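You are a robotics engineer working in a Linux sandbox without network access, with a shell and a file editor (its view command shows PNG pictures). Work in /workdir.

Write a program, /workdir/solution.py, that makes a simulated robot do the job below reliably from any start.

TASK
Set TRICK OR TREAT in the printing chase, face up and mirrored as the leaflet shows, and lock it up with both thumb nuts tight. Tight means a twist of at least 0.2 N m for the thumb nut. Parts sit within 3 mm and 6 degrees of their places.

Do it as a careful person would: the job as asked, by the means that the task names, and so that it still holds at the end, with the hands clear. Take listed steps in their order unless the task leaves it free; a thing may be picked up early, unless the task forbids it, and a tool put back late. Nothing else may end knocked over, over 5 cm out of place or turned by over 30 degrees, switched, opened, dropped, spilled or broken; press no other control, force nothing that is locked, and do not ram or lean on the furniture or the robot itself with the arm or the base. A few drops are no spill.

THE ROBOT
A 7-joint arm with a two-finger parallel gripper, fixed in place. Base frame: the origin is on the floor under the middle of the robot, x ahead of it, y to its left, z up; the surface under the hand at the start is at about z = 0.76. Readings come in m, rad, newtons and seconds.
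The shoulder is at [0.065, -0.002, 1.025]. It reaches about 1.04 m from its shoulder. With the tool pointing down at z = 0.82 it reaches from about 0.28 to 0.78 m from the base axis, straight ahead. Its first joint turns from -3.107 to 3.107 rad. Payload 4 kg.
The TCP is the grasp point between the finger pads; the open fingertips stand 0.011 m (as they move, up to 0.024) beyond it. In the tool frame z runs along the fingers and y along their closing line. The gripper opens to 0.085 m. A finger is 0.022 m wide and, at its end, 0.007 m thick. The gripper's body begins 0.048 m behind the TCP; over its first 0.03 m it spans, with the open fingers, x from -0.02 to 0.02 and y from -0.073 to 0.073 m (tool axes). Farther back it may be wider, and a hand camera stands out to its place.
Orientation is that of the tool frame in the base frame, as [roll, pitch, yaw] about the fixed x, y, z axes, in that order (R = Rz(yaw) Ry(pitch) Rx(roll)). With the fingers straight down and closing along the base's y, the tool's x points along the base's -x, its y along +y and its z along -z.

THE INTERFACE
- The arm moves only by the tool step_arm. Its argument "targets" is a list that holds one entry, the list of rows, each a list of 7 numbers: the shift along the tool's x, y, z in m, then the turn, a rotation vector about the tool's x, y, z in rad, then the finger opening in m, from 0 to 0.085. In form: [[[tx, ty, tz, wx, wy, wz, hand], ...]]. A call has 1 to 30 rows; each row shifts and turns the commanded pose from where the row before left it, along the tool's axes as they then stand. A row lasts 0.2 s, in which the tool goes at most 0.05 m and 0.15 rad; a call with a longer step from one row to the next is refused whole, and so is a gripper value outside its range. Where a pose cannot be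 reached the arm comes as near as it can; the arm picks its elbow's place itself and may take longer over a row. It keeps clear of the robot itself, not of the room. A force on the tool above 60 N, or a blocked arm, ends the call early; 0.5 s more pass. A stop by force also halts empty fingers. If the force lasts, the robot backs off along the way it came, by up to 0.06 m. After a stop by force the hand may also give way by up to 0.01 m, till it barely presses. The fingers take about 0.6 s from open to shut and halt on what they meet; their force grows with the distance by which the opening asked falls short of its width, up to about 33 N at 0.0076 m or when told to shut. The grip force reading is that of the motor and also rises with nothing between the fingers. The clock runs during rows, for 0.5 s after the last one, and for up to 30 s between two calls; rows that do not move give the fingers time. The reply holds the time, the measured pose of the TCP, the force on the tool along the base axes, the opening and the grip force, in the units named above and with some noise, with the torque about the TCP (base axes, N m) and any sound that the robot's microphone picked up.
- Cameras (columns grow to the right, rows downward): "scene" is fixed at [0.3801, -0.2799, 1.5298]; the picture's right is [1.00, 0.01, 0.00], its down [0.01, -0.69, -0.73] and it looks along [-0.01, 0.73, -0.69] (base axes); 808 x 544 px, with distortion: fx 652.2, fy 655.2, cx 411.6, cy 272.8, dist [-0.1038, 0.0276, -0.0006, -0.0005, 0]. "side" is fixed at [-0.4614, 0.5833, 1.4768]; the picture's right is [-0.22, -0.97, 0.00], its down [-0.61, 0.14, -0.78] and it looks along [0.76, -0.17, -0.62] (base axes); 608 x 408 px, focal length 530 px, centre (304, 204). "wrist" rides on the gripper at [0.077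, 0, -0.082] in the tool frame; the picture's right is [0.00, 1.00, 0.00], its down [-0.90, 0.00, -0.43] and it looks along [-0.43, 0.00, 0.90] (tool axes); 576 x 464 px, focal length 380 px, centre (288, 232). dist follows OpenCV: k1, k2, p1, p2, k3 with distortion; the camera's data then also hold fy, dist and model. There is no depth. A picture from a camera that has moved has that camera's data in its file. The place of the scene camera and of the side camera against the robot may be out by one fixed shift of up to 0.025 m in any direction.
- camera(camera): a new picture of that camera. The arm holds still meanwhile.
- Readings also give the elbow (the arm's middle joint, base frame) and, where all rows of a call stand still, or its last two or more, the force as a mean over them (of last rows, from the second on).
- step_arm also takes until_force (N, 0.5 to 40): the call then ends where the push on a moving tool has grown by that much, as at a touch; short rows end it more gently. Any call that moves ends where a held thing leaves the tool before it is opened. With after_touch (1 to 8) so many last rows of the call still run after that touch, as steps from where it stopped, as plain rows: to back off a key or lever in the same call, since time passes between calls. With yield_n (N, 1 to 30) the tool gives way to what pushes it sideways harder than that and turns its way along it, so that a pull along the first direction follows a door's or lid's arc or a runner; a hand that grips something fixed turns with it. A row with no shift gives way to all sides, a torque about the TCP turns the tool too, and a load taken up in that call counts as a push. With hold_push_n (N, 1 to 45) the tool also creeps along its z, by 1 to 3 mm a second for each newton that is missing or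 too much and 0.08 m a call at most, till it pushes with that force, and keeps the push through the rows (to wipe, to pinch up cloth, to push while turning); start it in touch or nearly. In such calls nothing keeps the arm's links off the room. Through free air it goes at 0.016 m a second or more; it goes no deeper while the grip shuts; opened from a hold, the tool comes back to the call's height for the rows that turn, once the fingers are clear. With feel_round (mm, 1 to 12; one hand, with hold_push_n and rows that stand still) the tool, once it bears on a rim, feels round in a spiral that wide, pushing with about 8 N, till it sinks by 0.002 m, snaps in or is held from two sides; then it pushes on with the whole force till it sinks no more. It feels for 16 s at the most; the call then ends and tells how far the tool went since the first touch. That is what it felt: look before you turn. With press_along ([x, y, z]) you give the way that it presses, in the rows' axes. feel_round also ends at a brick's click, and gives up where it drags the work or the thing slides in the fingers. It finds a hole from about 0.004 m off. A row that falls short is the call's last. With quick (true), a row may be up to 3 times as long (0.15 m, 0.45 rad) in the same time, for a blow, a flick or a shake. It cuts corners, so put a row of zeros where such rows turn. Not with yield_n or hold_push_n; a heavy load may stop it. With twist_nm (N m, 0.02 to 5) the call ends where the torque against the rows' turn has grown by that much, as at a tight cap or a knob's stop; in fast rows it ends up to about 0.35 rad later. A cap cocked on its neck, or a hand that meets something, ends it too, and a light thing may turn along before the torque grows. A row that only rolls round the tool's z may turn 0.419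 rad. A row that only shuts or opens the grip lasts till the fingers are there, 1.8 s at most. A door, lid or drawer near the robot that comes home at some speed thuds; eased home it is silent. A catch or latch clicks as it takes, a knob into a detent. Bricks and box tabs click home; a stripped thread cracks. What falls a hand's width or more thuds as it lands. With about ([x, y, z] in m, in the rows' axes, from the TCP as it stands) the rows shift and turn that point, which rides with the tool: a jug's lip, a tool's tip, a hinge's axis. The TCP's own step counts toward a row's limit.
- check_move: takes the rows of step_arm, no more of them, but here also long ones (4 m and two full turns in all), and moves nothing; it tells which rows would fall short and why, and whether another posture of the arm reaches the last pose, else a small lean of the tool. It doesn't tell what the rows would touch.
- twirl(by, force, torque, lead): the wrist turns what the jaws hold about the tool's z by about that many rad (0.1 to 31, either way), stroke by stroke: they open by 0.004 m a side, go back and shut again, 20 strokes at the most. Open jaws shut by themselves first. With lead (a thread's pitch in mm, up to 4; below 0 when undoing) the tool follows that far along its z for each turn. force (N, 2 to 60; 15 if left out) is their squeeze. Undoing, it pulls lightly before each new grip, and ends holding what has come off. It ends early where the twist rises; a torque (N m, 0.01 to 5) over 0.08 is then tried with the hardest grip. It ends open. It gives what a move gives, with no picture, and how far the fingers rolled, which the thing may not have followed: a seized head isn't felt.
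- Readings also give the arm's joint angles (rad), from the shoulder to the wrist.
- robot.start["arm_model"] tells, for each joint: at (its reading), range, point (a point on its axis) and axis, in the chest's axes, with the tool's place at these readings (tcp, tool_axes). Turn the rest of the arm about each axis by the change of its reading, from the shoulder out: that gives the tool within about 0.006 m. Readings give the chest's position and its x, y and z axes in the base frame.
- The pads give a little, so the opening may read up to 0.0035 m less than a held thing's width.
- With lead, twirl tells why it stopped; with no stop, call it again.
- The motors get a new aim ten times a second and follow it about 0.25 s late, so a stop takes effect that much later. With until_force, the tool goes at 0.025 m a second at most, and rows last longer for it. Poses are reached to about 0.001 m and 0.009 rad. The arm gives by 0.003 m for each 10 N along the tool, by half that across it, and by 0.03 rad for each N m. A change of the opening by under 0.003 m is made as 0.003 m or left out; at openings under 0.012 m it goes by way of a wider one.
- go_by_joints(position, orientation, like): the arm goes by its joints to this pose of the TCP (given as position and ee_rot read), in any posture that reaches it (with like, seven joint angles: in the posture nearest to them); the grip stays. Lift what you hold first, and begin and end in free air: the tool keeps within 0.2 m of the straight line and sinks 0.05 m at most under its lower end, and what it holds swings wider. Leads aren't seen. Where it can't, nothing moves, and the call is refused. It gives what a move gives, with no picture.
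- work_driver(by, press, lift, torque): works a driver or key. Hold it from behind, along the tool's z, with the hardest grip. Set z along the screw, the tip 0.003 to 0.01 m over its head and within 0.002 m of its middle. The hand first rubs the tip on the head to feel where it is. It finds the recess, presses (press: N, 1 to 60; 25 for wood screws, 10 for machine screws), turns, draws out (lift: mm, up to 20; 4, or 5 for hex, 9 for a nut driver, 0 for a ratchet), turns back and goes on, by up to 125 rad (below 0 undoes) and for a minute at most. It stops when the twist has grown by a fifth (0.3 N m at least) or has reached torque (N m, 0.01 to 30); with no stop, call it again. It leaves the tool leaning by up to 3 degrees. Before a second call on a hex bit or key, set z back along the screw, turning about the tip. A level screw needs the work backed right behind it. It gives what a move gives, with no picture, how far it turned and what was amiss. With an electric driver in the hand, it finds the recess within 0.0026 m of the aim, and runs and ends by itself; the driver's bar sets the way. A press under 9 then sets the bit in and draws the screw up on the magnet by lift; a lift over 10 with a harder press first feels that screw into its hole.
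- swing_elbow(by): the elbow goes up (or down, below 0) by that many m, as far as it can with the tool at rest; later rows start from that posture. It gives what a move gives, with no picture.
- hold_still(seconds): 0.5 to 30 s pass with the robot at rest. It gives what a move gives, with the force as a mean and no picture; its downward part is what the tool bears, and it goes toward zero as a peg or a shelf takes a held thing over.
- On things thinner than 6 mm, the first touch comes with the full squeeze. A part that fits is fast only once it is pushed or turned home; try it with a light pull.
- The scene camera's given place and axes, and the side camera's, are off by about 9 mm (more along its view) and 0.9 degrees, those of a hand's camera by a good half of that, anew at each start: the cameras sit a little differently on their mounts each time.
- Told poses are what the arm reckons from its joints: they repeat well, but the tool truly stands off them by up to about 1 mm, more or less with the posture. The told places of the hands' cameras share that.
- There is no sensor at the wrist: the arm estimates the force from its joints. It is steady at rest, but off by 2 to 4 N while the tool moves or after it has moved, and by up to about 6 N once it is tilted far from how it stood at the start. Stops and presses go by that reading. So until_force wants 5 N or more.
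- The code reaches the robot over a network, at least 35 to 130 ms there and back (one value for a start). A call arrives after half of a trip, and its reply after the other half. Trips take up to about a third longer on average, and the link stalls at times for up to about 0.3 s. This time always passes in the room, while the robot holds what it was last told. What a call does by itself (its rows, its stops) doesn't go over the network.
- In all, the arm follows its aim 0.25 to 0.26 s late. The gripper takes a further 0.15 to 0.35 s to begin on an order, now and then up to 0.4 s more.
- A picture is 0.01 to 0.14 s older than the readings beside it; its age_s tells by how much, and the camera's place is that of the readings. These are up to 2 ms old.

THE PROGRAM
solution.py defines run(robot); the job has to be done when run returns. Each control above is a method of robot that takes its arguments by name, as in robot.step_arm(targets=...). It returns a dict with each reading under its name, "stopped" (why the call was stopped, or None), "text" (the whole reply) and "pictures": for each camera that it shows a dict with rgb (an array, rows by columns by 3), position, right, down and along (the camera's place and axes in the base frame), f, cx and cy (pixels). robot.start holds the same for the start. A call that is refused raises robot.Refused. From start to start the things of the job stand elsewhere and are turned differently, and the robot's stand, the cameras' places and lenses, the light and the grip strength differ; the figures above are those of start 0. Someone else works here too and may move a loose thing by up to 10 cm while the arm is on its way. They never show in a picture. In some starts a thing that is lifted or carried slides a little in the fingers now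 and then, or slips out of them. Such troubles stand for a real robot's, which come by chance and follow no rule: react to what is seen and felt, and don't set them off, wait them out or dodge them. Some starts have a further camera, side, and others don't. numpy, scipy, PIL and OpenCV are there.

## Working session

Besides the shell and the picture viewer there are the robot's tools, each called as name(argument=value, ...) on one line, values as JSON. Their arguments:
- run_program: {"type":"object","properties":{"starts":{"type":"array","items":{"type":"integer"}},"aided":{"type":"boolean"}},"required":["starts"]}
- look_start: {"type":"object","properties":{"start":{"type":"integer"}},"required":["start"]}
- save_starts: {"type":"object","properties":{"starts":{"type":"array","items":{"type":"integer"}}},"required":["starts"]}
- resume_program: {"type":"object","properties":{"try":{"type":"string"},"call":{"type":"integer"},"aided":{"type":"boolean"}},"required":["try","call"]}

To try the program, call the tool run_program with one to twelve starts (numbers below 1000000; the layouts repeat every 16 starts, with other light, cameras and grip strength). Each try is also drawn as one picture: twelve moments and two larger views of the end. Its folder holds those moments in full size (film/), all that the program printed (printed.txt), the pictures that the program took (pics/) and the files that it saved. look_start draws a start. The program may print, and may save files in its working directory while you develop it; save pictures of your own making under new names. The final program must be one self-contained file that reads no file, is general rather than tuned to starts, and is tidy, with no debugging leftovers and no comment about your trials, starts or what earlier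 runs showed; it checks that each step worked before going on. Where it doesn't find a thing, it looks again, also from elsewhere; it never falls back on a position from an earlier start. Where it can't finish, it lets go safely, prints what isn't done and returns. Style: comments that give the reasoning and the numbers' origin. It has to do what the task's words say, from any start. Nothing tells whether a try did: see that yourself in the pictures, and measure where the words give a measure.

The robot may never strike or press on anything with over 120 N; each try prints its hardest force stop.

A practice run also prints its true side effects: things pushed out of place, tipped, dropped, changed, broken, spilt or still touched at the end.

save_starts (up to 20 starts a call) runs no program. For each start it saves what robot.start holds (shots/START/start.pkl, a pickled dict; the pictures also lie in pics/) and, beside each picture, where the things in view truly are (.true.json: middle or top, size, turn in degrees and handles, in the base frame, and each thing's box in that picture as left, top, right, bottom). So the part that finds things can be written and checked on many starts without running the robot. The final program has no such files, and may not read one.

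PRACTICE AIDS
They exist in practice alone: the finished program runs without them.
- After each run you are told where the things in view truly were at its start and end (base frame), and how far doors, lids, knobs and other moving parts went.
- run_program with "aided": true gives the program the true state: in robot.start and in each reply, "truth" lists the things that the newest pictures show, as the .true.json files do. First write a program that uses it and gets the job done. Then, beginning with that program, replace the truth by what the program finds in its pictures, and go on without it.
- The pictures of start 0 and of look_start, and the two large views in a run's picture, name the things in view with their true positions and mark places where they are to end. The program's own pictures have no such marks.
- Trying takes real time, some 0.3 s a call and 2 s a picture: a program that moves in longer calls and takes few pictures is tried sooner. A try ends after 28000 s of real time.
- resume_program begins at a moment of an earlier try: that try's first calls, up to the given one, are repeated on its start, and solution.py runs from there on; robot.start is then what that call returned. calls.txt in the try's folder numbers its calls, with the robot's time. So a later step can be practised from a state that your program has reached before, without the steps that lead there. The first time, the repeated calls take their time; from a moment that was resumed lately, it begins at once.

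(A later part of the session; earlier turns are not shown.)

run_program(starts=[62,23,54,57,58,60,61,31], aided=true)

```text
start 62: the program ran to its end; ended at 2864 s after 1424 calls; force stops 0; side effects: none; picture: runs/033_start62/film.png
truly, at the start (base frame, m): spacing bar middle [0.628, 0.204, 0.772], turned 17.0 degrees; spacing bar middle [0.425, 0.301, 0.773], turned -40.0 degrees; wood letter block middle [0.37, 0.366, 0.778], turned 66.0 degrees; wood letter block middle [0.12, 0.75, 0.778], turned -77.0 degrees; wood letter block middle [0.404, 0.658, 0.775], turned -49.0 degrees; wood letter block middle [0.533, 0.375, 0.778], turned 10.0 degrees; wood letter block middle [0.224, 0.844, 0.774], turned -154.0 degrees; pumpkin block middle [0.621, 0.357, 0.778], turned -70.0 degrees; wood letter block middle [0.171, 0.665, 0.778], turned -96.0 degrees; wood letter block middle [0.686, 0.349, 0.778], turned -20.0 degrees; bat block middle [0.246, 0.539, 0.778], turned 156.0 degrees; wood letter block middle [0.286, 0.735, 0.778], turned -5.0 degrees; wood letter block middle [0.562, 0.512, 0.773], turned -146.0 degrees; wood letter block middle [0.713, 0.268, 0.772], turned 75.0 degrees; wood letter block middle [0.109, 0.648, 0.778], turned 67.0 degrees; wood letter block middle [0.438, 0.405, 0.778], turned 151.0 degrees
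truly, at the end (base frame, m): spacing bar middle [0.358, 0.493, 0.78], turned -45.0 degrees; spacing bar middle [0.392, 0.526, 0.78], turned 135.0 degrees; wood letter block middle [0.381, 0.569, 0.788], turned -45.0 degrees; wood letter block middle [0.396, 0.554, 0.788], turned -45.0 degrees; wood letter block middle [0.408, 0.542, 0.788], turned -45.0 degrees; wood letter block middle [0.355, 0.464, 0.788], turned -45.0 degrees; wood letter block middle [0.314, 0.505, 0.788], turned -45.0 degrees; pumpkin block middle [0.348, 0.536, 0.788], turned -45.0 degrees; wood letter block middle [0.421, 0.53, 0.788], turned -45.0 degrees; wood letter block middle [0.381, 0.504, 0.788], turned 135.0 degrees; bat block middle [0.399, 0.485, 0.788], turned -45.0 degrees; wood letter block middle [0.369, 0.449, 0.788], turned -45.0 degrees; wood letter block middle [0.328, 0.49, 0.788], turned -45.0 degrees; wood letter block middle [0.341, 0.477, 0.788], turned -45.0 degrees; wood letter block middle [0.365, 0.519, 0.788], turned -45.0 degrees; wood letter block middle [0.436, 0.515, 0.788], turned -45.0 degrees
Trying again: the part slipped out of the fingers.
Trying again: the part slipped out of the fingers.
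Trying again: the part slipped out of the fingers.
Trying again: the part slipped out of the fingers.
Trying again: the part slipped out of the fingers.
Trying again: the T isn't lying as it was.
Trying again: the part slipped out of the fingers.
Trying again: the part slipped out of the fingers.
Trying again: the part slipped out of the fingers.
Trying again: the part slipped out of the fingers.
Trying again: the part slipped out of the fingers.
Trying again: the part slipped out of the fingers.
Trying again: the part slipped out of the fingers.
Trying again: the part slipped out of the fingers.
Trying again: the part slipped out of the fingers.
blocks done

start 23: the program ran to its end; ended at 7120 s after 2938 calls; force stops 0; side effects: ty sort05 on the floor; picture: runs/033_start23/film.png
truly, at the start (base frame, m): spacing bar middle [0.722, 0.2, 0.767], turned -45.0 degrees; spacing bar middle [0.521, 0.062, 0.773], turned 140.0 degrees; wood letter block middle [0.234, 0.443, 0.772], turned -68.0 degrees; wood letter block middle [0.26, 0.345, 0.778], turned -172.0 degrees; wood letter block middle [0.341, 0.529, 0.772], turned -93.0 degrees; wood letter block middle [0.694, -0.096, 0.778], turned -157.0 degrees; wood letter block middle [0.38, 0.272, 0.778], turned -145.0 degrees; pumpkin block middle [0.665, 0.256, 0.775], turned -2.0 degrees; wood letter block middle [0.434, 0.464, 0.778], turned -169.0 degrees; wood letter block middle [0.767, -0.074, 0.778], turned 143.0 degrees; bat block middle [0.458, 0.116, 0.777], turned -59.0 degrees; wood letter block middle [0.348, 0.342, 0.778], turned 161.0 degrees; wood letter block middle [0.412, 0.397, 0.778], turned 28.0 degrees; wood letter block middle [0.689, 0.067, 0.778], turned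 136.0 degrees; wood letter block middle [0.402, 0.198, 0.778], turned 111.0 degrees; wood letter block middle [0.803, 0.125, 0.772], turned -135.0 degrees
truly, at the end (base frame, m): spacing bar middle [0.536, 0.174, 0.78], turned -45.0 degrees; spacing bar middle [0.569, 0.207, 0.78], turned -45.0 degrees; wood letter block middle [0.558, 0.251, 0.788], turned -45.0 degrees; wood letter block middle [0.573, 0.236, 0.788], turned -45.0 degrees; wood letter block middle [0.585, 0.224, 0.788], turned 135.0 degrees; wood letter block middle [0.598, 0.212, 0.788], turned -45.0 degrees; wood letter block middle [0.613, 0.197, 0.788], turned -45.0 degrees; pumpkin block middle [0.526, 0.218, 0.788], turned -45.0 degrees; wood letter block middle [0.532, 0.145, 0.788], turned -45.0 degrees; wood letter block middle [0.558, 0.185, 0.788], turned -45.0 degrees; bat block middle [0.576, 0.167, 0.788], turned -45.0 degrees; wood letter block middle [0.66, -0.934, 0.01], turned 22.0 degrees; wood letter block middle [0.505, 0.172, 0.788], turned -45.0 degrees; wood letter block middle [0.518, 0.159, 0.788], turned -45.0 degrees; wood letter block middle [0.542, 0.201, 0.788], turned -45.0 degrees; wood letter block middle [0.49, 0.186, 0.788], turned -45.0 degrees
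Trying again: the part slipped out of the fingers.
Trying again: the part slipped out of the fingers.
Trying again: the part slipped out of the fingers.
Trying again: the part slipped out of the fingers.
Trying again: the part slipped out of the fingers.
Trying again: the part slipped out of the fingers.
Trying again: the part slipped out of the fingers.
Trying again: the part slipped out of the fingers.
Trying again: the part slipped out of the fingers.
Trying again: the part slipped out of the fingers.
Trying again: the part slipped out of the fingers.
Trying again: the part slipped out of the fingers.
Trying again: the part slipped out of the fingers.
Trying again: the part slipped out of the fingers.
Trying again: the part slipped out of the fingers.
Trying again: the part slipped out of the fingers.
Trying again: the T isn't lying as it was.
Trying again: the fingers shut to 13 mm, not 23.
Trying again: there is no room to take the T.
Trying again: the fingers shut to 10 mm, not 20.
Trying again: the T isn't lying as it was.
Trying again: there is no room to take the T.
Trying again: the T isn't lying as it was.
Trying again: the T isn't lying as it was.
Trying again: there is no room to take the T.
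Trying again: the T isn't lying as it was.
Trying again: the fingers shut to 20 mm, not 30.
Trying again: there is no room to take the T.
Trying again: the T isn't lying as it was.
Not finished: the T isn't lying as it was. Still to do: T, lock, nut, nut.

start 54: the program ran to its end; ended at 2921 s after 1433 calls; force stops 0; side effects: none; picture: runs/033_start54/film.png
truly, at the start (base frame, m): spacing bar middle [0.498, 0.201, 0.773], turned 48.0 degrees; spacing bar middle [0.591, 0.41, 0.772], turned 34.0 degrees; wood letter block middle [0.178, 0.646, 0.778], turned 176.0 degrees; wood letter block middle [0.15, 0.567, 0.778], turned -149.0 degrees; wood letter block middle [0.296, 0.632, 0.778], turned -40.0 degrees; wood letter block middle [0.476, 0.252, 0.778], turned -46.0 degrees; wood letter block middle [0.01, 0.666, 0.778], turned -170.0 degrees; pumpkin block middle [0.367, 0.303, 0.778], turned 165.0 degrees; wood letter block middle [0.23, 0.588, 0.778], turned 49.0 degrees; wood letter block middle [0.216, 0.429, 0.777], turned 99.0 degrees; bat block middle [0.412, 0.578, 0.776], turned 23.0 degrees; wood letter block middle [0.036, 0.779, 0.77], turned -51.0 degrees; wood letter block middle [0.22, 0.696, 0.778], turned -32.0 degrees; wood letter block middle [0.655, 0.33, 0.776], turned -95.0 degrees; wood letter block middle [0.131, 0.661, 0.778], turned -52.0 degrees; wood letter block middle [0.467, 0.401, 0.778], turned 122.0 degrees
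truly, at the end (base frame, m): spacing bar middle [0.287, 0.493, 0.78], turned -45.0 degrees; spacing bar middle [0.321, 0.526, 0.78], turned -45.0 degrees; wood letter block middle [0.31, 0.569, 0.788], turned -45.0 degrees; wood letter block middle [0.325, 0.554, 0.788], turned -45.0 degrees; wood letter block middle [0.337, 0.542, 0.788], turned -45.0 degrees; wood letter block middle [0.283, 0.463, 0.788], turned -45.0 degrees; wood letter block middle [0.365, 0.515, 0.788], turned -45.0 degrees; pumpkin block middle [0.278, 0.536, 0.788], turned -45.0 degrees; wood letter block middle [0.294, 0.519, 0.788], turned -45.0 degrees; wood letter block middle [0.31, 0.503, 0.788], turned 135.0 degrees; bat block middle [0.329, 0.485, 0.788], turned -45.0 degrees; wood letter block middle [0.243, 0.504, 0.788], turned -45.0 degrees; wood letter block middle [0.257, 0.49, 0.788], turned -45.0 degrees; wood letter block middle [0.27, 0.477, 0.788], turned -45.0 degrees; wood letter block middle [0.35, 0.53, 0.788], turned -45.0 degrees; wood letter block middle [0.299, 0.449, 0.788], turned -45.0 degrees
Trying again: the part slipped out of the fingers.
Trying again: the part slipped out of the fingers.
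Trying again: the part slipped out of the fingers.
Trying again: the part slipped out of the fingers.
Trying again: the part slipped out of the fingers.
Trying again: the part slipped out of the fingers.
Trying again: the part slipped out of the fingers.
Trying again: the part slipped out of the fingers.
Trying again: the part slipped out of the fingers.
Trying again: the part slipped out of the fingers.
Trying again: the part slipped out of the fingers.
Trying again: the part slipped out of the fingers.
Trying again: the part slipped out of the fingers.
Trying again: the part slipped out of the fingers.
blocks done

start 57: the program ran to its end; ended at 2611 s after 1365 calls; force stops 0; side effects: none; picture: runs/033_start57/film.png
truly, at the start (base frame, m): spacing bar middle [0.655, 0.248, 0.773], turned -155.0 degrees; spacing bar middle [0.642, 0.362, 0.772], turned -161.0 degrees; wood letter block middle [0.044, 0.68, 0.778], turned 133.0 degrees; wood letter block middle [0.392, 0.617, 0.769], turned -156.0 degrees; wood letter block middle [0.147, 0.611, 0.778], turned -140.0 degrees; wood letter block middle [0.477, 0.319, 0.778], turned 94.0 degrees; wood letter block middle [0.187, 0.722, 0.778], turned -177.0 degrees; pumpkin block middle [0.554, 0.219, 0.778], turned -160.0 degrees; wood letter block middle [0.258, 0.73, 0.776], turned 153.0 degrees; wood letter block middle [0.539, 0.459, 0.775], turned -169.0 degrees; bat block middle [0.162, 0.829, 0.772], turned 76.0 degrees; wood letter block middle [0.239, 0.413, 0.778], turned 107.0 degrees; wood letter block middle [0.476, 0.487, 0.778], turned -139.0 degrees; wood letter block middle [0.575, 0.115, 0.772], turned 63.0 degrees; wood letter block middle [0.169, 0.547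, 0.778], turned -150.0 degrees; wood letter block middle [0.482, 0.207, 0.778], turned 62.0 degrees
truly, at the end (base frame, m): spacing bar middle [0.356, 0.49, 0.78], turned 135.0 degrees; spacing bar middle [0.324, 0.457, 0.78], turned -45.0 degrees; wood letter block middle [0.345, 0.534, 0.788], turned -45.0 degrees; wood letter block middle [0.361, 0.519, 0.788], turned -45.0 degrees; wood letter block middle [0.373, 0.507, 0.788], turned -45.0 degrees; wood letter block middle [0.386, 0.494, 0.788], turned -45.0 degrees; wood letter block middle [0.278, 0.469, 0.788], turned -45.0 degrees; pumpkin block middle [0.313, 0.5, 0.788], turned -45.0 degrees; wood letter block middle [0.319, 0.428, 0.788], turned -45.0 degrees; wood letter block middle [0.346, 0.468, 0.788], turned 135.0 degrees; bat block middle [0.364, 0.449, 0.788], turned -45.0 degrees; wood letter block middle [0.334, 0.413, 0.788], turned -45.0 degrees; wood letter block middle [0.292, 0.454, 0.788], turned -45.0 degrees; wood letter block middle [0.305, 0.441, 0.788], turned -45.0 degrees; wood letter block middle [0.33, 0.484, 0.788], turned -45.0 degrees; wood letter block middle [0.4, 0.48, 0.788], turned -45.0 degrees
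Trying again: the part slipped out of the fingers.
Trying again: the part slipped out of the fingers.
Trying again: the part slipped out of the fingers.
Trying again: the part slipped out of the fingers.
Trying again: the part slipped out of the fingers.
Trying again: the part slipped out of the fingers.
Trying again: the part slipped out of the fingers.
Trying again: the part slipped out of the fingers.
Trying again: the part slipped out of the fingers.
Trying again: the part slipped out of the fingers.
Trying again: the part slipped out of the fingers.
Trying again: the part slipped out of the fingers.
Trying again: the part slipped out of the fingers.
Trying again: the part slipped out of the fingers.
blocks done

start 58: the program ran to its end; ended at 2712 s after 1414 calls; force stops 0; side effects: none; picture: runs/033_start58/film.png
truly, at the start (base frame, m): spacing bar middle [0.391, 0.31, 0.773], turned 28.0 degrees; spacing bar middle [0.532, 0.352, 0.773], turned -58.0 degrees; wood letter block middle [0.265, 0.376, 0.776], turned 125.0 degrees; wood letter block middle [0.203, 0.566, 0.778], turned 11.0 degrees; wood letter block middle [0.215, 0.677, 0.778], turned 113.0 degrees; wood letter block middle [0.635, 0.366, 0.772], turned -170.0 degrees; wood letter block middle [0.424, 0.593, 0.77], turned -134.0 degrees; pumpkin block middle [0.596, 0.214, 0.772], turned 42.0 degrees; wood letter block middle [0.042, 0.804, 0.772], turned -10.0 degrees; wood letter block middle [0.496, 0.436, 0.778], turned -68.0 degrees; bat block middle [0.229, 0.756, 0.776], turned -84.0 degrees; wood letter block middle [0.187, 0.467, 0.778], turned 113.0 degrees; wood letter block middle [0.098, 0.648, 0.778], turned -104.0 degrees; wood letter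 block middle [0.506, 0.312, 0.778], turned -110.0 degrees; wood letter block middle [0.043, 0.634, 0.778], turned 126.0 degrees; wood letter block middle [0.456, 0.211, 0.778], turned 56.0 degrees
truly, at the end (base frame, m): spacing bar middle [0.288, 0.493, 0.78], turned -45.0 degrees; spacing bar middle [0.321, 0.526, 0.78], turned 135.0 degrees; wood letter block middle [0.31, 0.569, 0.788], turned -45.0 degrees; wood letter block middle [0.326, 0.554, 0.788], turned -45.0 degrees; wood letter block middle [0.337, 0.542, 0.788], turned 135.0 degrees; wood letter block middle [0.35, 0.529, 0.788], turned -45.0 degrees; wood letter block middle [0.299, 0.448, 0.788], turned -45.0 degrees; pumpkin block middle [0.278, 0.536, 0.788], turned -45.0 degrees; wood letter block middle [0.284, 0.463, 0.788], turned -45.0 degrees; wood letter block middle [0.311, 0.503, 0.788], turned 135.0 degrees; bat block middle [0.329, 0.485, 0.788], turned -45.0 degrees; wood letter block middle [0.243, 0.504, 0.788], turned -45.0 degrees; wood letter block middle [0.257, 0.49, 0.788], turned -45.0 degrees; wood letter block middle [0.27, 0.477, 0.788], turned -45.0 degrees; wood letter block middle [0.295, 0.519, 0.788], turned -45.0 degrees; wood letter block middle [0.365, 0.514, 0.788], turned -45.0 degrees
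Trying again: the part slipped out of the fingers.
Trying again: the part slipped out of the fingers.
Trying again: the part slipped out of the fingers.
Trying again: the part slipped out of the fingers.
Trying again: the part slipped out of the fingers.
Trying again: the part slipped out of the fingers.
Trying again: the part slipped out of the fingers.
Trying again: the T isn't lying as it was.
Trying again: the part slipped out of the fingers.
Trying again: the part slipped out of the fingers.
Trying again: the part slipped out of the fingers.
Trying again: the part slipped out of the fingers.
Trying again: the part slipped out of the fingers.
Trying again: the part slipped out of the fingers.
Trying again: the part slipped out of the fingers.
Trying again: the part slipped out of the fingers.
Trying again: the part slipped out of the fingers.
Trying again: the part slipped out of the fingers.
Trying again: the part slipped out of the fingers.
Trying again: the part slipped out of the fingers.
blocks done

start 60: the program ran to its end; ended at 3144 s after 1545 calls; force stops 0; side effects: none; picture: runs/033_start60/film.png
truly, at the start (base frame, m): spacing bar middle [0.467, -0.056, 0.773], turned -63.0 degrees; spacing bar middle [0.597, -0.121, 0.773], turned 48.0 degrees; wood letter block middle [0.652, 0.263, 0.775], turned 74.0 degrees; wood letter block middle [0.452, 0.399, 0.778], turned -131.0 degrees; wood letter block middle [0.478, 0.339, 0.778], turned -93.0 degrees; wood letter block middle [0.584, 0.041, 0.778], turned 75.0 degrees; wood letter block middle [0.51, 0.294, 0.778], turned 22.0 degrees; pumpkin block middle [0.45, 0.068, 0.778], turned -167.0 degrees; wood letter block middle [0.405, 0.502, 0.777], turned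 -76.0 degrees; wood letter block middle [0.628, -0.244, 0.772], turned -90.0 degrees; bat block middle [0.656, 0.391, 0.775], turned -83.0 degrees; wood letter block middle [0.626, 0.501, 0.778], turned -100.0 degrees; wood letter block middle [0.541, 0.41, 0.778], turned -155.0 degrees; wood letter block middle [0.412, -0.151, 0.778], turned -142.0 degrees; wood letter block middle [0.553, 0.586, 0.772], turned 93.0 degrees; wood letter block middle [0.663, -0.042, 0.77], turned 167.0 degrees
truly, at the end (base frame, m): spacing bar middle [0.549, 0.194, 0.78], turned 90.0 degrees; spacing bar middle [0.502, 0.194, 0.78], turned -90.0 degrees; wood letter block middle [0.572, 0.233, 0.788], turned -90.0 degrees; wood letter block middle [0.572, 0.211, 0.788], turned -90.0 degrees; wood letter block middle [0.572, 0.195, 0.788], turned 90.0 degrees; wood letter block middle [0.572, 0.177, 0.788], turned -90.0 degrees; wood letter block middle [0.478, 0.156, 0.788], turned -90.0 degrees; pumpkin block middle [0.525, 0.232, 0.788], turned -90.0 degrees; wood letter block middle [0.525, 0.209, 0.788], turned -90.0 degrees; wood letter block middle [0.526, 0.186, 0.788], turned 90.0 degrees; bat block middle [0.525, 0.16, 0.788], turned -90.0 degrees; wood letter block middle [0.572, 0.155, 0.788], turned -90.0 degrees; wood letter block middle [0.478, 0.214, 0.788], turned -90.0 degrees; wood letter block middle [0.478, 0.196, 0.788], turned -90.0 degrees; wood letter block middle [0.478, 0.177, 0.788], turned -90.0 degrees; wood letter block middle [0.479, 0.235, 0.788], turned -90.0 degrees
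Trying again: the part slipped out of the fingers.
Trying again: the part slipped out of the fingers.
Trying again: the part slipped out of the fingers.
Trying again: the part slipped out of the fingers.
Trying again: the part slipped out of the fingers.
Trying again: the part slipped out of the fingers.
Trying again: the part slipped out of the fingers.
Trying again: the part slipped out of the fingers.
Trying again: the part slipped out of the fingers.
Trying again: the part slipped out of the fingers.
Trying again: the part slipped out of the fingers.
Trying again: the part slipped out of the fingers.
Trying again: the part slipped out of the fingers.
Trying again: the part slipped out of the fingers.
blocks done

start 61: the program ran to its end; ended at 3137 s after 1580 calls; force stops 0; side effects: none; picture: runs/033_start61/film.png
truly, at the start (base frame, m): spacing bar middle [0.588, 0.146, 0.772], turned 122.0 degrees; spacing bar middle [0.685, 0.271, 0.773], turned -9.0 degrees; wood letter block middle [0.261, 0.555, 0.778], turned 95.0 degrees; wood letter block middle [0.466, 0.494, 0.778], turned 72.0 degrees; wood letter block middle [0.309, 0.663, 0.778], turned 37.0 degrees; wood letter block middle [0.515, 0.45, 0.778], turned -43.0 degrees; wood letter block middle [0.455, 0.558, 0.77], turned 49.0 degrees; pumpkin block middle [0.482, 0.348, 0.778], turned -3.0 degrees; wood letter block middle [0.148, 0.587, 0.778], turned -12.0 degrees; wood letter block middle [0.441, 0.276, 0.778], turned 27.0 degrees; bat block middle [0.309, 0.6, 0.778], turned -45.0 degrees; wood letter block middle [0.156, 0.831, 0.772], turned -176.0 degrees; wood letter block middle [0.212, 0.446, 0.778], turned -120.0 degrees; wood letter block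 middle [0.581, 0.415, 0.772], turned -108.0 degrees; wood letter block middle [0.073, 0.602, 0.778], turned 8.0 degrees; wood letter block middle [0.412, 0.571, 0.776], turned 143.0 degrees
truly, at the end (base frame, m): spacing bar middle [0.356, 0.491, 0.78], turned -45.0 degrees; spacing bar middle [0.323, 0.457, 0.78], turned 135.0 degrees; wood letter block middle [0.346, 0.534, 0.788], turned -45.0 degrees; wood letter block middle [0.361, 0.518, 0.788], turned -45.0 degrees; wood letter block middle [0.372, 0.507, 0.788], turned -45.0 degrees; wood letter block middle [0.319, 0.428, 0.788], turned -45.0 degrees; wood letter block middle [0.278, 0.469, 0.788], turned -45.0 degrees; pumpkin block middle [0.313, 0.5, 0.788], turned -45.0 degrees; wood letter block middle [0.385, 0.494, 0.788], turned -45.0 degrees; wood letter block middle [0.346, 0.468, 0.788], turned 135.0 degrees; bat block middle [0.364, 0.45, 0.788], turned -45.0 degrees; wood letter block middle [0.4, 0.479, 0.788], turned -45.0 degrees; wood letter block middle [0.293, 0.455, 0.788], turned -45.0 degrees; wood letter block middle [0.306, 0.442, 0.788], turned -45.0 degrees; wood letter block middle [0.33, 0.484, 0.788], turned -45.0 degrees; wood letter block middle [0.334, 0.413, 0.788], turned -45.0 degrees
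Trying again: the part slipped out of the fingers.
Trying again: the part slipped out of the fingers.
Trying again: the part slipped out of the fingers.
Trying again: the part slipped out of the fingers.
Trying again: the part slipped out of the fingers.
Trying again: the part slipped out of the fingers.
Trying again: the part slipped out of the fingers.
Trying again: the part slipped out of the fingers.
Trying again: the pumpkin isn't lying as it was.
Trying again: the part slipped out of the fingers.
Trying again: the part slipped out of the fingers.
Trying again: the part slipped out of the fingers.
Trying again: the part slipped out of the fingers.
Trying again: the part slipped out of the fingers.
Trying again: the part slipped out of the fingers.
Trying again: the part slipped out of the fingers.
Trying again: the part slipped out of the fingers.
blocks done

start 31: the program ran to its end; ended at 2560 s after 1347 calls; force stops 0; side effects: none; picture: runs/033_start31/film.png
truly, at the start (base frame, m): spacing bar middle [0.72, 0.187, 0.773], turned 119.0 degrees; spacing bar middle [0.686, 0.298, 0.773], turned 36.0 degrees; wood letter block middle [0.388, 0.597, 0.776], turned 112.0 degrees; wood letter block middle [0.331, 0.564, 0.778], turned -53.0 degrees; wood letter block middle [0.45, 0.237, 0.778], turned -38.0 degrees; wood letter block middle [0.567, 0.404, 0.778], turned 94.0 degrees; wood letter block middle [0.532, 0.457, 0.775], turned -30.0 degrees; pumpkin block middle [0.438, 0.55, 0.776], turned 63.0 degrees; wood letter block middle [0.251, 0.7, 0.778], turned 117.0 degrees; wood letter block middle [0.744, 0.242, 0.776], turned 3.0 degrees; bat block middle [0.306, 0.603, 0.778], turned -122.0 degrees; wood letter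 block middle [0.266, 0.448, 0.778], turned -15.0 degrees; wood letter block middle [0.189, 0.517, 0.778], turned 43.0 degrees; wood letter block middle [0.54, 0.328, 0.778], turned 179.0 degrees; wood letter block middle [0.474, 0.512, 0.776], turned -53.0 degrees; wood letter block middle [0.304, 0.338, 0.776], turned 128.0 degrees
truly, at the end (base frame, m): spacing bar middle [0.394, 0.387, 0.78], turned -45.0 degrees; spacing bar middle [0.427, 0.42, 0.78], turned -45.0 degrees; wood letter block middle [0.417, 0.463, 0.788], turned -45.0 degrees; wood letter block middle [0.432, 0.448, 0.788], turned -45.0 degrees; wood letter block middle [0.444, 0.436, 0.788], turned 135.0 degrees; wood letter block middle [0.457, 0.423, 0.788], turned -46.0 degrees; wood letter block middle [0.349, 0.398, 0.788], turned -45.0 degrees; pumpkin block middle [0.384, 0.43, 0.788], turned -45.0 degrees; wood letter block middle [0.39, 0.358, 0.788], turned -44.0 degrees; wood letter block middle [0.417, 0.398, 0.788], turned 135.0 degrees; bat block middle [0.435, 0.379, 0.788], turned -45.0 degrees; wood letter block middle [0.472, 0.408, 0.788], turned -46.0 degrees; wood letter block middle [0.364, 0.384, 0.788], turned -45.0 degrees; wood letter block middle [0.377, 0.371, 0.788], turned -45.0 degrees; wood letter block middle [0.401, 0.414, 0.788], turned -45.0 degrees; wood letter block middle [0.405, 0.342, 0.788], turned -45.0 degrees
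Trying again: the part slipped out of the fingers.
Trying again: the part slipped out of the fingers.
Trying again: the part slipped out of the fingers.
Trying again: the part slipped out of the fingers.
Trying again: the part slipped out of the fingers.
Trying again: the part slipped out of the fingers.
Trying again: the part slipped out of the fingers.
Trying again: the part slipped out of the fingers.
Trying again: the part slipped out of the fingers.
Trying again: the part slipped out of the fingers.
Trying again: the part slipped out of the fingers.
Trying again: the part slipped out of the fingers.
Trying again: the part slipped out of the fingers.
Trying again: the part slipped out of the fingers.
Trying again: the part slipped out of the fingers.
blocks done
```

```bash
cd /workdir; cat /tmp/id2.txt | cut -c1-330; grep -nE "INJECT|found|face|FAILED|pick|stock|DRAG|-- done" runs/033_start23/log.txt | cut -c1-150 | awk '/done 15/{f=1} f' | head -50; for s in 62 54 57 58 60 61 31; do grep -h "^face" runs/033_start$s/log.txt | sed -E 's/face: //; s/ #[0-9]+//; s/np.float64//g' | tr '\n' ';' | tr -d "' "; echo; done
```

```text
16 61s missing [] lock:0.74/0 nut:0.86/2 nut:0.77/4 [bar(bar) 0.85 d1.4 yaw1 lean0(4)]
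17 65s missing [] lock:0.70/4 nut:0.76/0 nut:0.71/0
18 167s missing [] lock:0.73/1 nut:0.84/2 nut:0.79/1
19 241s missing [] nut:0.78/136 lock:0.75/4 nut:0.82/0
20 467s missing [] nut:0.76/134 lock:0.80/0 nut:0.82/0
21 396s missing [] lock:0.71/1 nut:0.85/0 nut:0.85/0
22 105s missing [] lock:0.79/1 nut:0.81/0 nut:0.76/0 [T(T) 0.78 d1.2 yaw66 lean90(90)]
23 119s missing [] lock:0.75/0 nut:0.72/180 nut:0.62/180
24 68s missing [] lock:0.82/0 nut:0.85/0 nut:0.84/0
25 199s missing [] nut:0.74/66 lock:0.76/0 nut:0.82/0 [C(C) 0.76 d1.4 yaw34 lean90(90)]
26 201s missing [] [R(R) 0.92 d4.1 yaw0 lean0(0)] lock:0.78/2 [bat(bat) 0.86 d4.1 yaw0 lean15(15)] nut:0.84/0 nut:0.78/2 [T(T) 0.74 d3.7 yaw-113 lean90(90)]
28 263s missing [] lock:0.75/0 nut:0.85/1 nut:0.67/0 [T(T) 0.75 d0.7 yaw33 lean90(90)]
29 234s missing [] lock:0.76/1 nut:0.85/1 nut:0.84/0 [T(T) 0.76 d2.5 yaw102 lean90(90)]
30 140s missing [] lock:0.76/0 nut:0.83/5 nut:0.83/0
548:-- done 15 #1751
549:pick T lean 97 last False tilt 19 t=3694 #1757 seen T 0.38 [ 0.57  0.34  0.02 -0.01 -0.01  2.5 ]
550:FAILED the T isn't lying as it was #1757 t=3694
551:found: [('T', 0.54, 111)] at 1 spots #1773 t=3724
552:face: T 2 [('T', 0.55, 159, 89)] #1786
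553:stock: dropped [('T', 0.54)]
554:found: [('T', 0.6, 98)] at 19 spots #1801 t=3783
555:face: T 2 [] #1810
556:found: [('T', 0.57, 85)] at 18 spots #1810 t=3829
557:face: T 3 [] #1819
558:found: [('T', 0.56, 78)] at 17 spots #1819 t=3873
559:face: T 3 [('T', 0.57, 103, 175)] #1832
560:stock: missing []
577:pick T lean 103 last False tilt 16 t=3974 #1849 seen T 0.61 [-0.07 -0.16  0.02 -0.01  0.01  0.79]
578:FAILED the fingers shut to 13 mm, not 23 #1853 t=3980
579:found: [] at 1 spots #1867 t=4003
580:stock: dropped [('nut', 0.51)]
581:found: [('T', 0.6, 168)] at 15 spots #1888 t=4040
582:face: T 3 [] #1902
583:found: [('T', 0.54, 88)] at 14 spots #1902 t=4103
584:face: T 3 [] #1913
585:found: [] at 11 spots #1913 t=4157
586:stock: missing ['T', 'nut']
603:stock: dropped []
604:found: [('nut', 0.7, 180), ('T', 0.59, 77)] at 53 spots #1974 t=4282
605:face: T 2 [('T', 0.57, 104, 91)] #1985
606:stock: missing []
607:DRAG T (array([-11.99, -20.79,  -0.03]), np.float64(14.036243469510861))
609:FAILED there is no room to take the T #1994 t=4362
610:found: [('T', 0.55, 98)] at 1 spots #2010 t=4391
611:face: T 3 [] #2023
612:stock: dropped []
613:found: [('T', 0.59, 106)] at 16 spots #2045 t=4468
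614:face: T 2 [] #2056
615:found: [('T', 0.59, 120)] at 14 spots #2056 t=4520
616:face: T 2 [] #2065
617:found: [('T', 0.57, 97)] at 13 spots #2065 t=4569
618:face: T 2 [] #2074
619:stock: missing ['T']
636:stock: dropped []
637:found: [('T', 0.61, 107)] at 48 spots #2138 t=4720
638:face: T 2 [('T', 0.56, 164, 87)] #2149
639:stock: missing []
640:pick T lean 164 last False tilt 29 t=4780 #2151 seen T 0.59 [ 0.52 -1.7  -0.1   0.01  0.01 -1.15]
641:FAILED the fingers shut to 10 mm, not 20 #2155 t=4786
642:found: [('T', 0.55, 93)] at 1 spots #2170 t=4813
643:face: T 3 [] #2183
644:stock: dropped []
645:found: [('T', 0.59, 106)] at 15 spots #2204 t=4888
646:face: T 3 [] #2219
A3[(A,0.65,74,0)];C4[(C,0.62,90,1)];R4[(R,0.6,90,1)];T4[(T,0.62,90,4)];T4[(T,0.59,90,0)];A4[(A,0.61,90,1)];
T3[(T,0.77,90,0)];C4[(C,0.73,90,0)];I4[(I,0.74,90,0)];R4[(R,0.75,90,0)];T4[(T,0.69,90,1)];T4[(T,0.71,90,0)];E4[(E,0.71,90,1)];T4[(T,0.74,90,0)];
C2[(C,0.77,90,0)];C4[(C,0.77,90,0)];bat4[(bat,0.77,90,0)];T4[(T,0.78,90,0)];A4[(A,0.68,90,90)];T4[(T,0.72,90,1)];
T2[(T,0.75,90,0)];O4[(O,0.74,90,1)];T4[(T,0.71,90,1)];T4[(T,0.72,90,1)];
T4[(T,0.74,90,0)];C4[(C,0.68,90,2)];I4[(I,0.7,90,1)];R4[(R,0.7,90,90)];T4[(T,0.72,90,0)];O4[(O,0.68,90,1)];T4[(T,0.7,90,0)];T4[(T,0.69,90,3)];E4[(E,0.7,90,0)];
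T2[(T,0.75,90,0)];pumpkin4[(pumpkin,0.76,90,0)];pumpkin4[(pumpkin,0.71,90,0)];O4[(O,0.72,90,0)];bat4[(bat,0.69,90,1)];T4[(T,0.75,90,0)];T4[(T,0.68,90,0)];A4[(A,0.69,90,90)];R4[(R,0.81,90,0)];T4[(T,0.71,90,0)];
R4[(R,0.66,90,90)];T4[(T,0.65,90,90)];E4[(E,0.65,90,1)];
```

```bash
cd /workdir && ls && wc -l src/*.py && cat mk.sh && ls runs | tail -20
```

```text
bak
data
dev
mk.sh
pics
runs
shots
solution.py
src
start0
view
   107 src/a_head.py
   226 src/b_arm.py
   251 src/c_shapes.py
   372 src/d_vision.py
   140 src/e_bench.py
   240 src/f_parts.py
   247 src/g_plan.py
   635 src/h_job.py
  2218 total
#!/bin/sh
# usage: mk.sh [extra files]   (FINAL=1 strips the #DBG lines)
if [ -n "$FINAL" ]; then cat src/*.py | grep -v '#DBG' > solution.py; else cat src/*.py dev/dbg.py "$@" > solution.py; fi
python3 -c "import ast;ast.parse(open('solution.py').read())"
032_start17
032_start23
032_start31
032_start46
032_start50
032_start54
032_start57
032_start58
032_start60
032_start61
032_start62
032_start8
033_start23
033_start31
033_start54
033_start57
033_start58
033_start60
033_start61
033_start62
```

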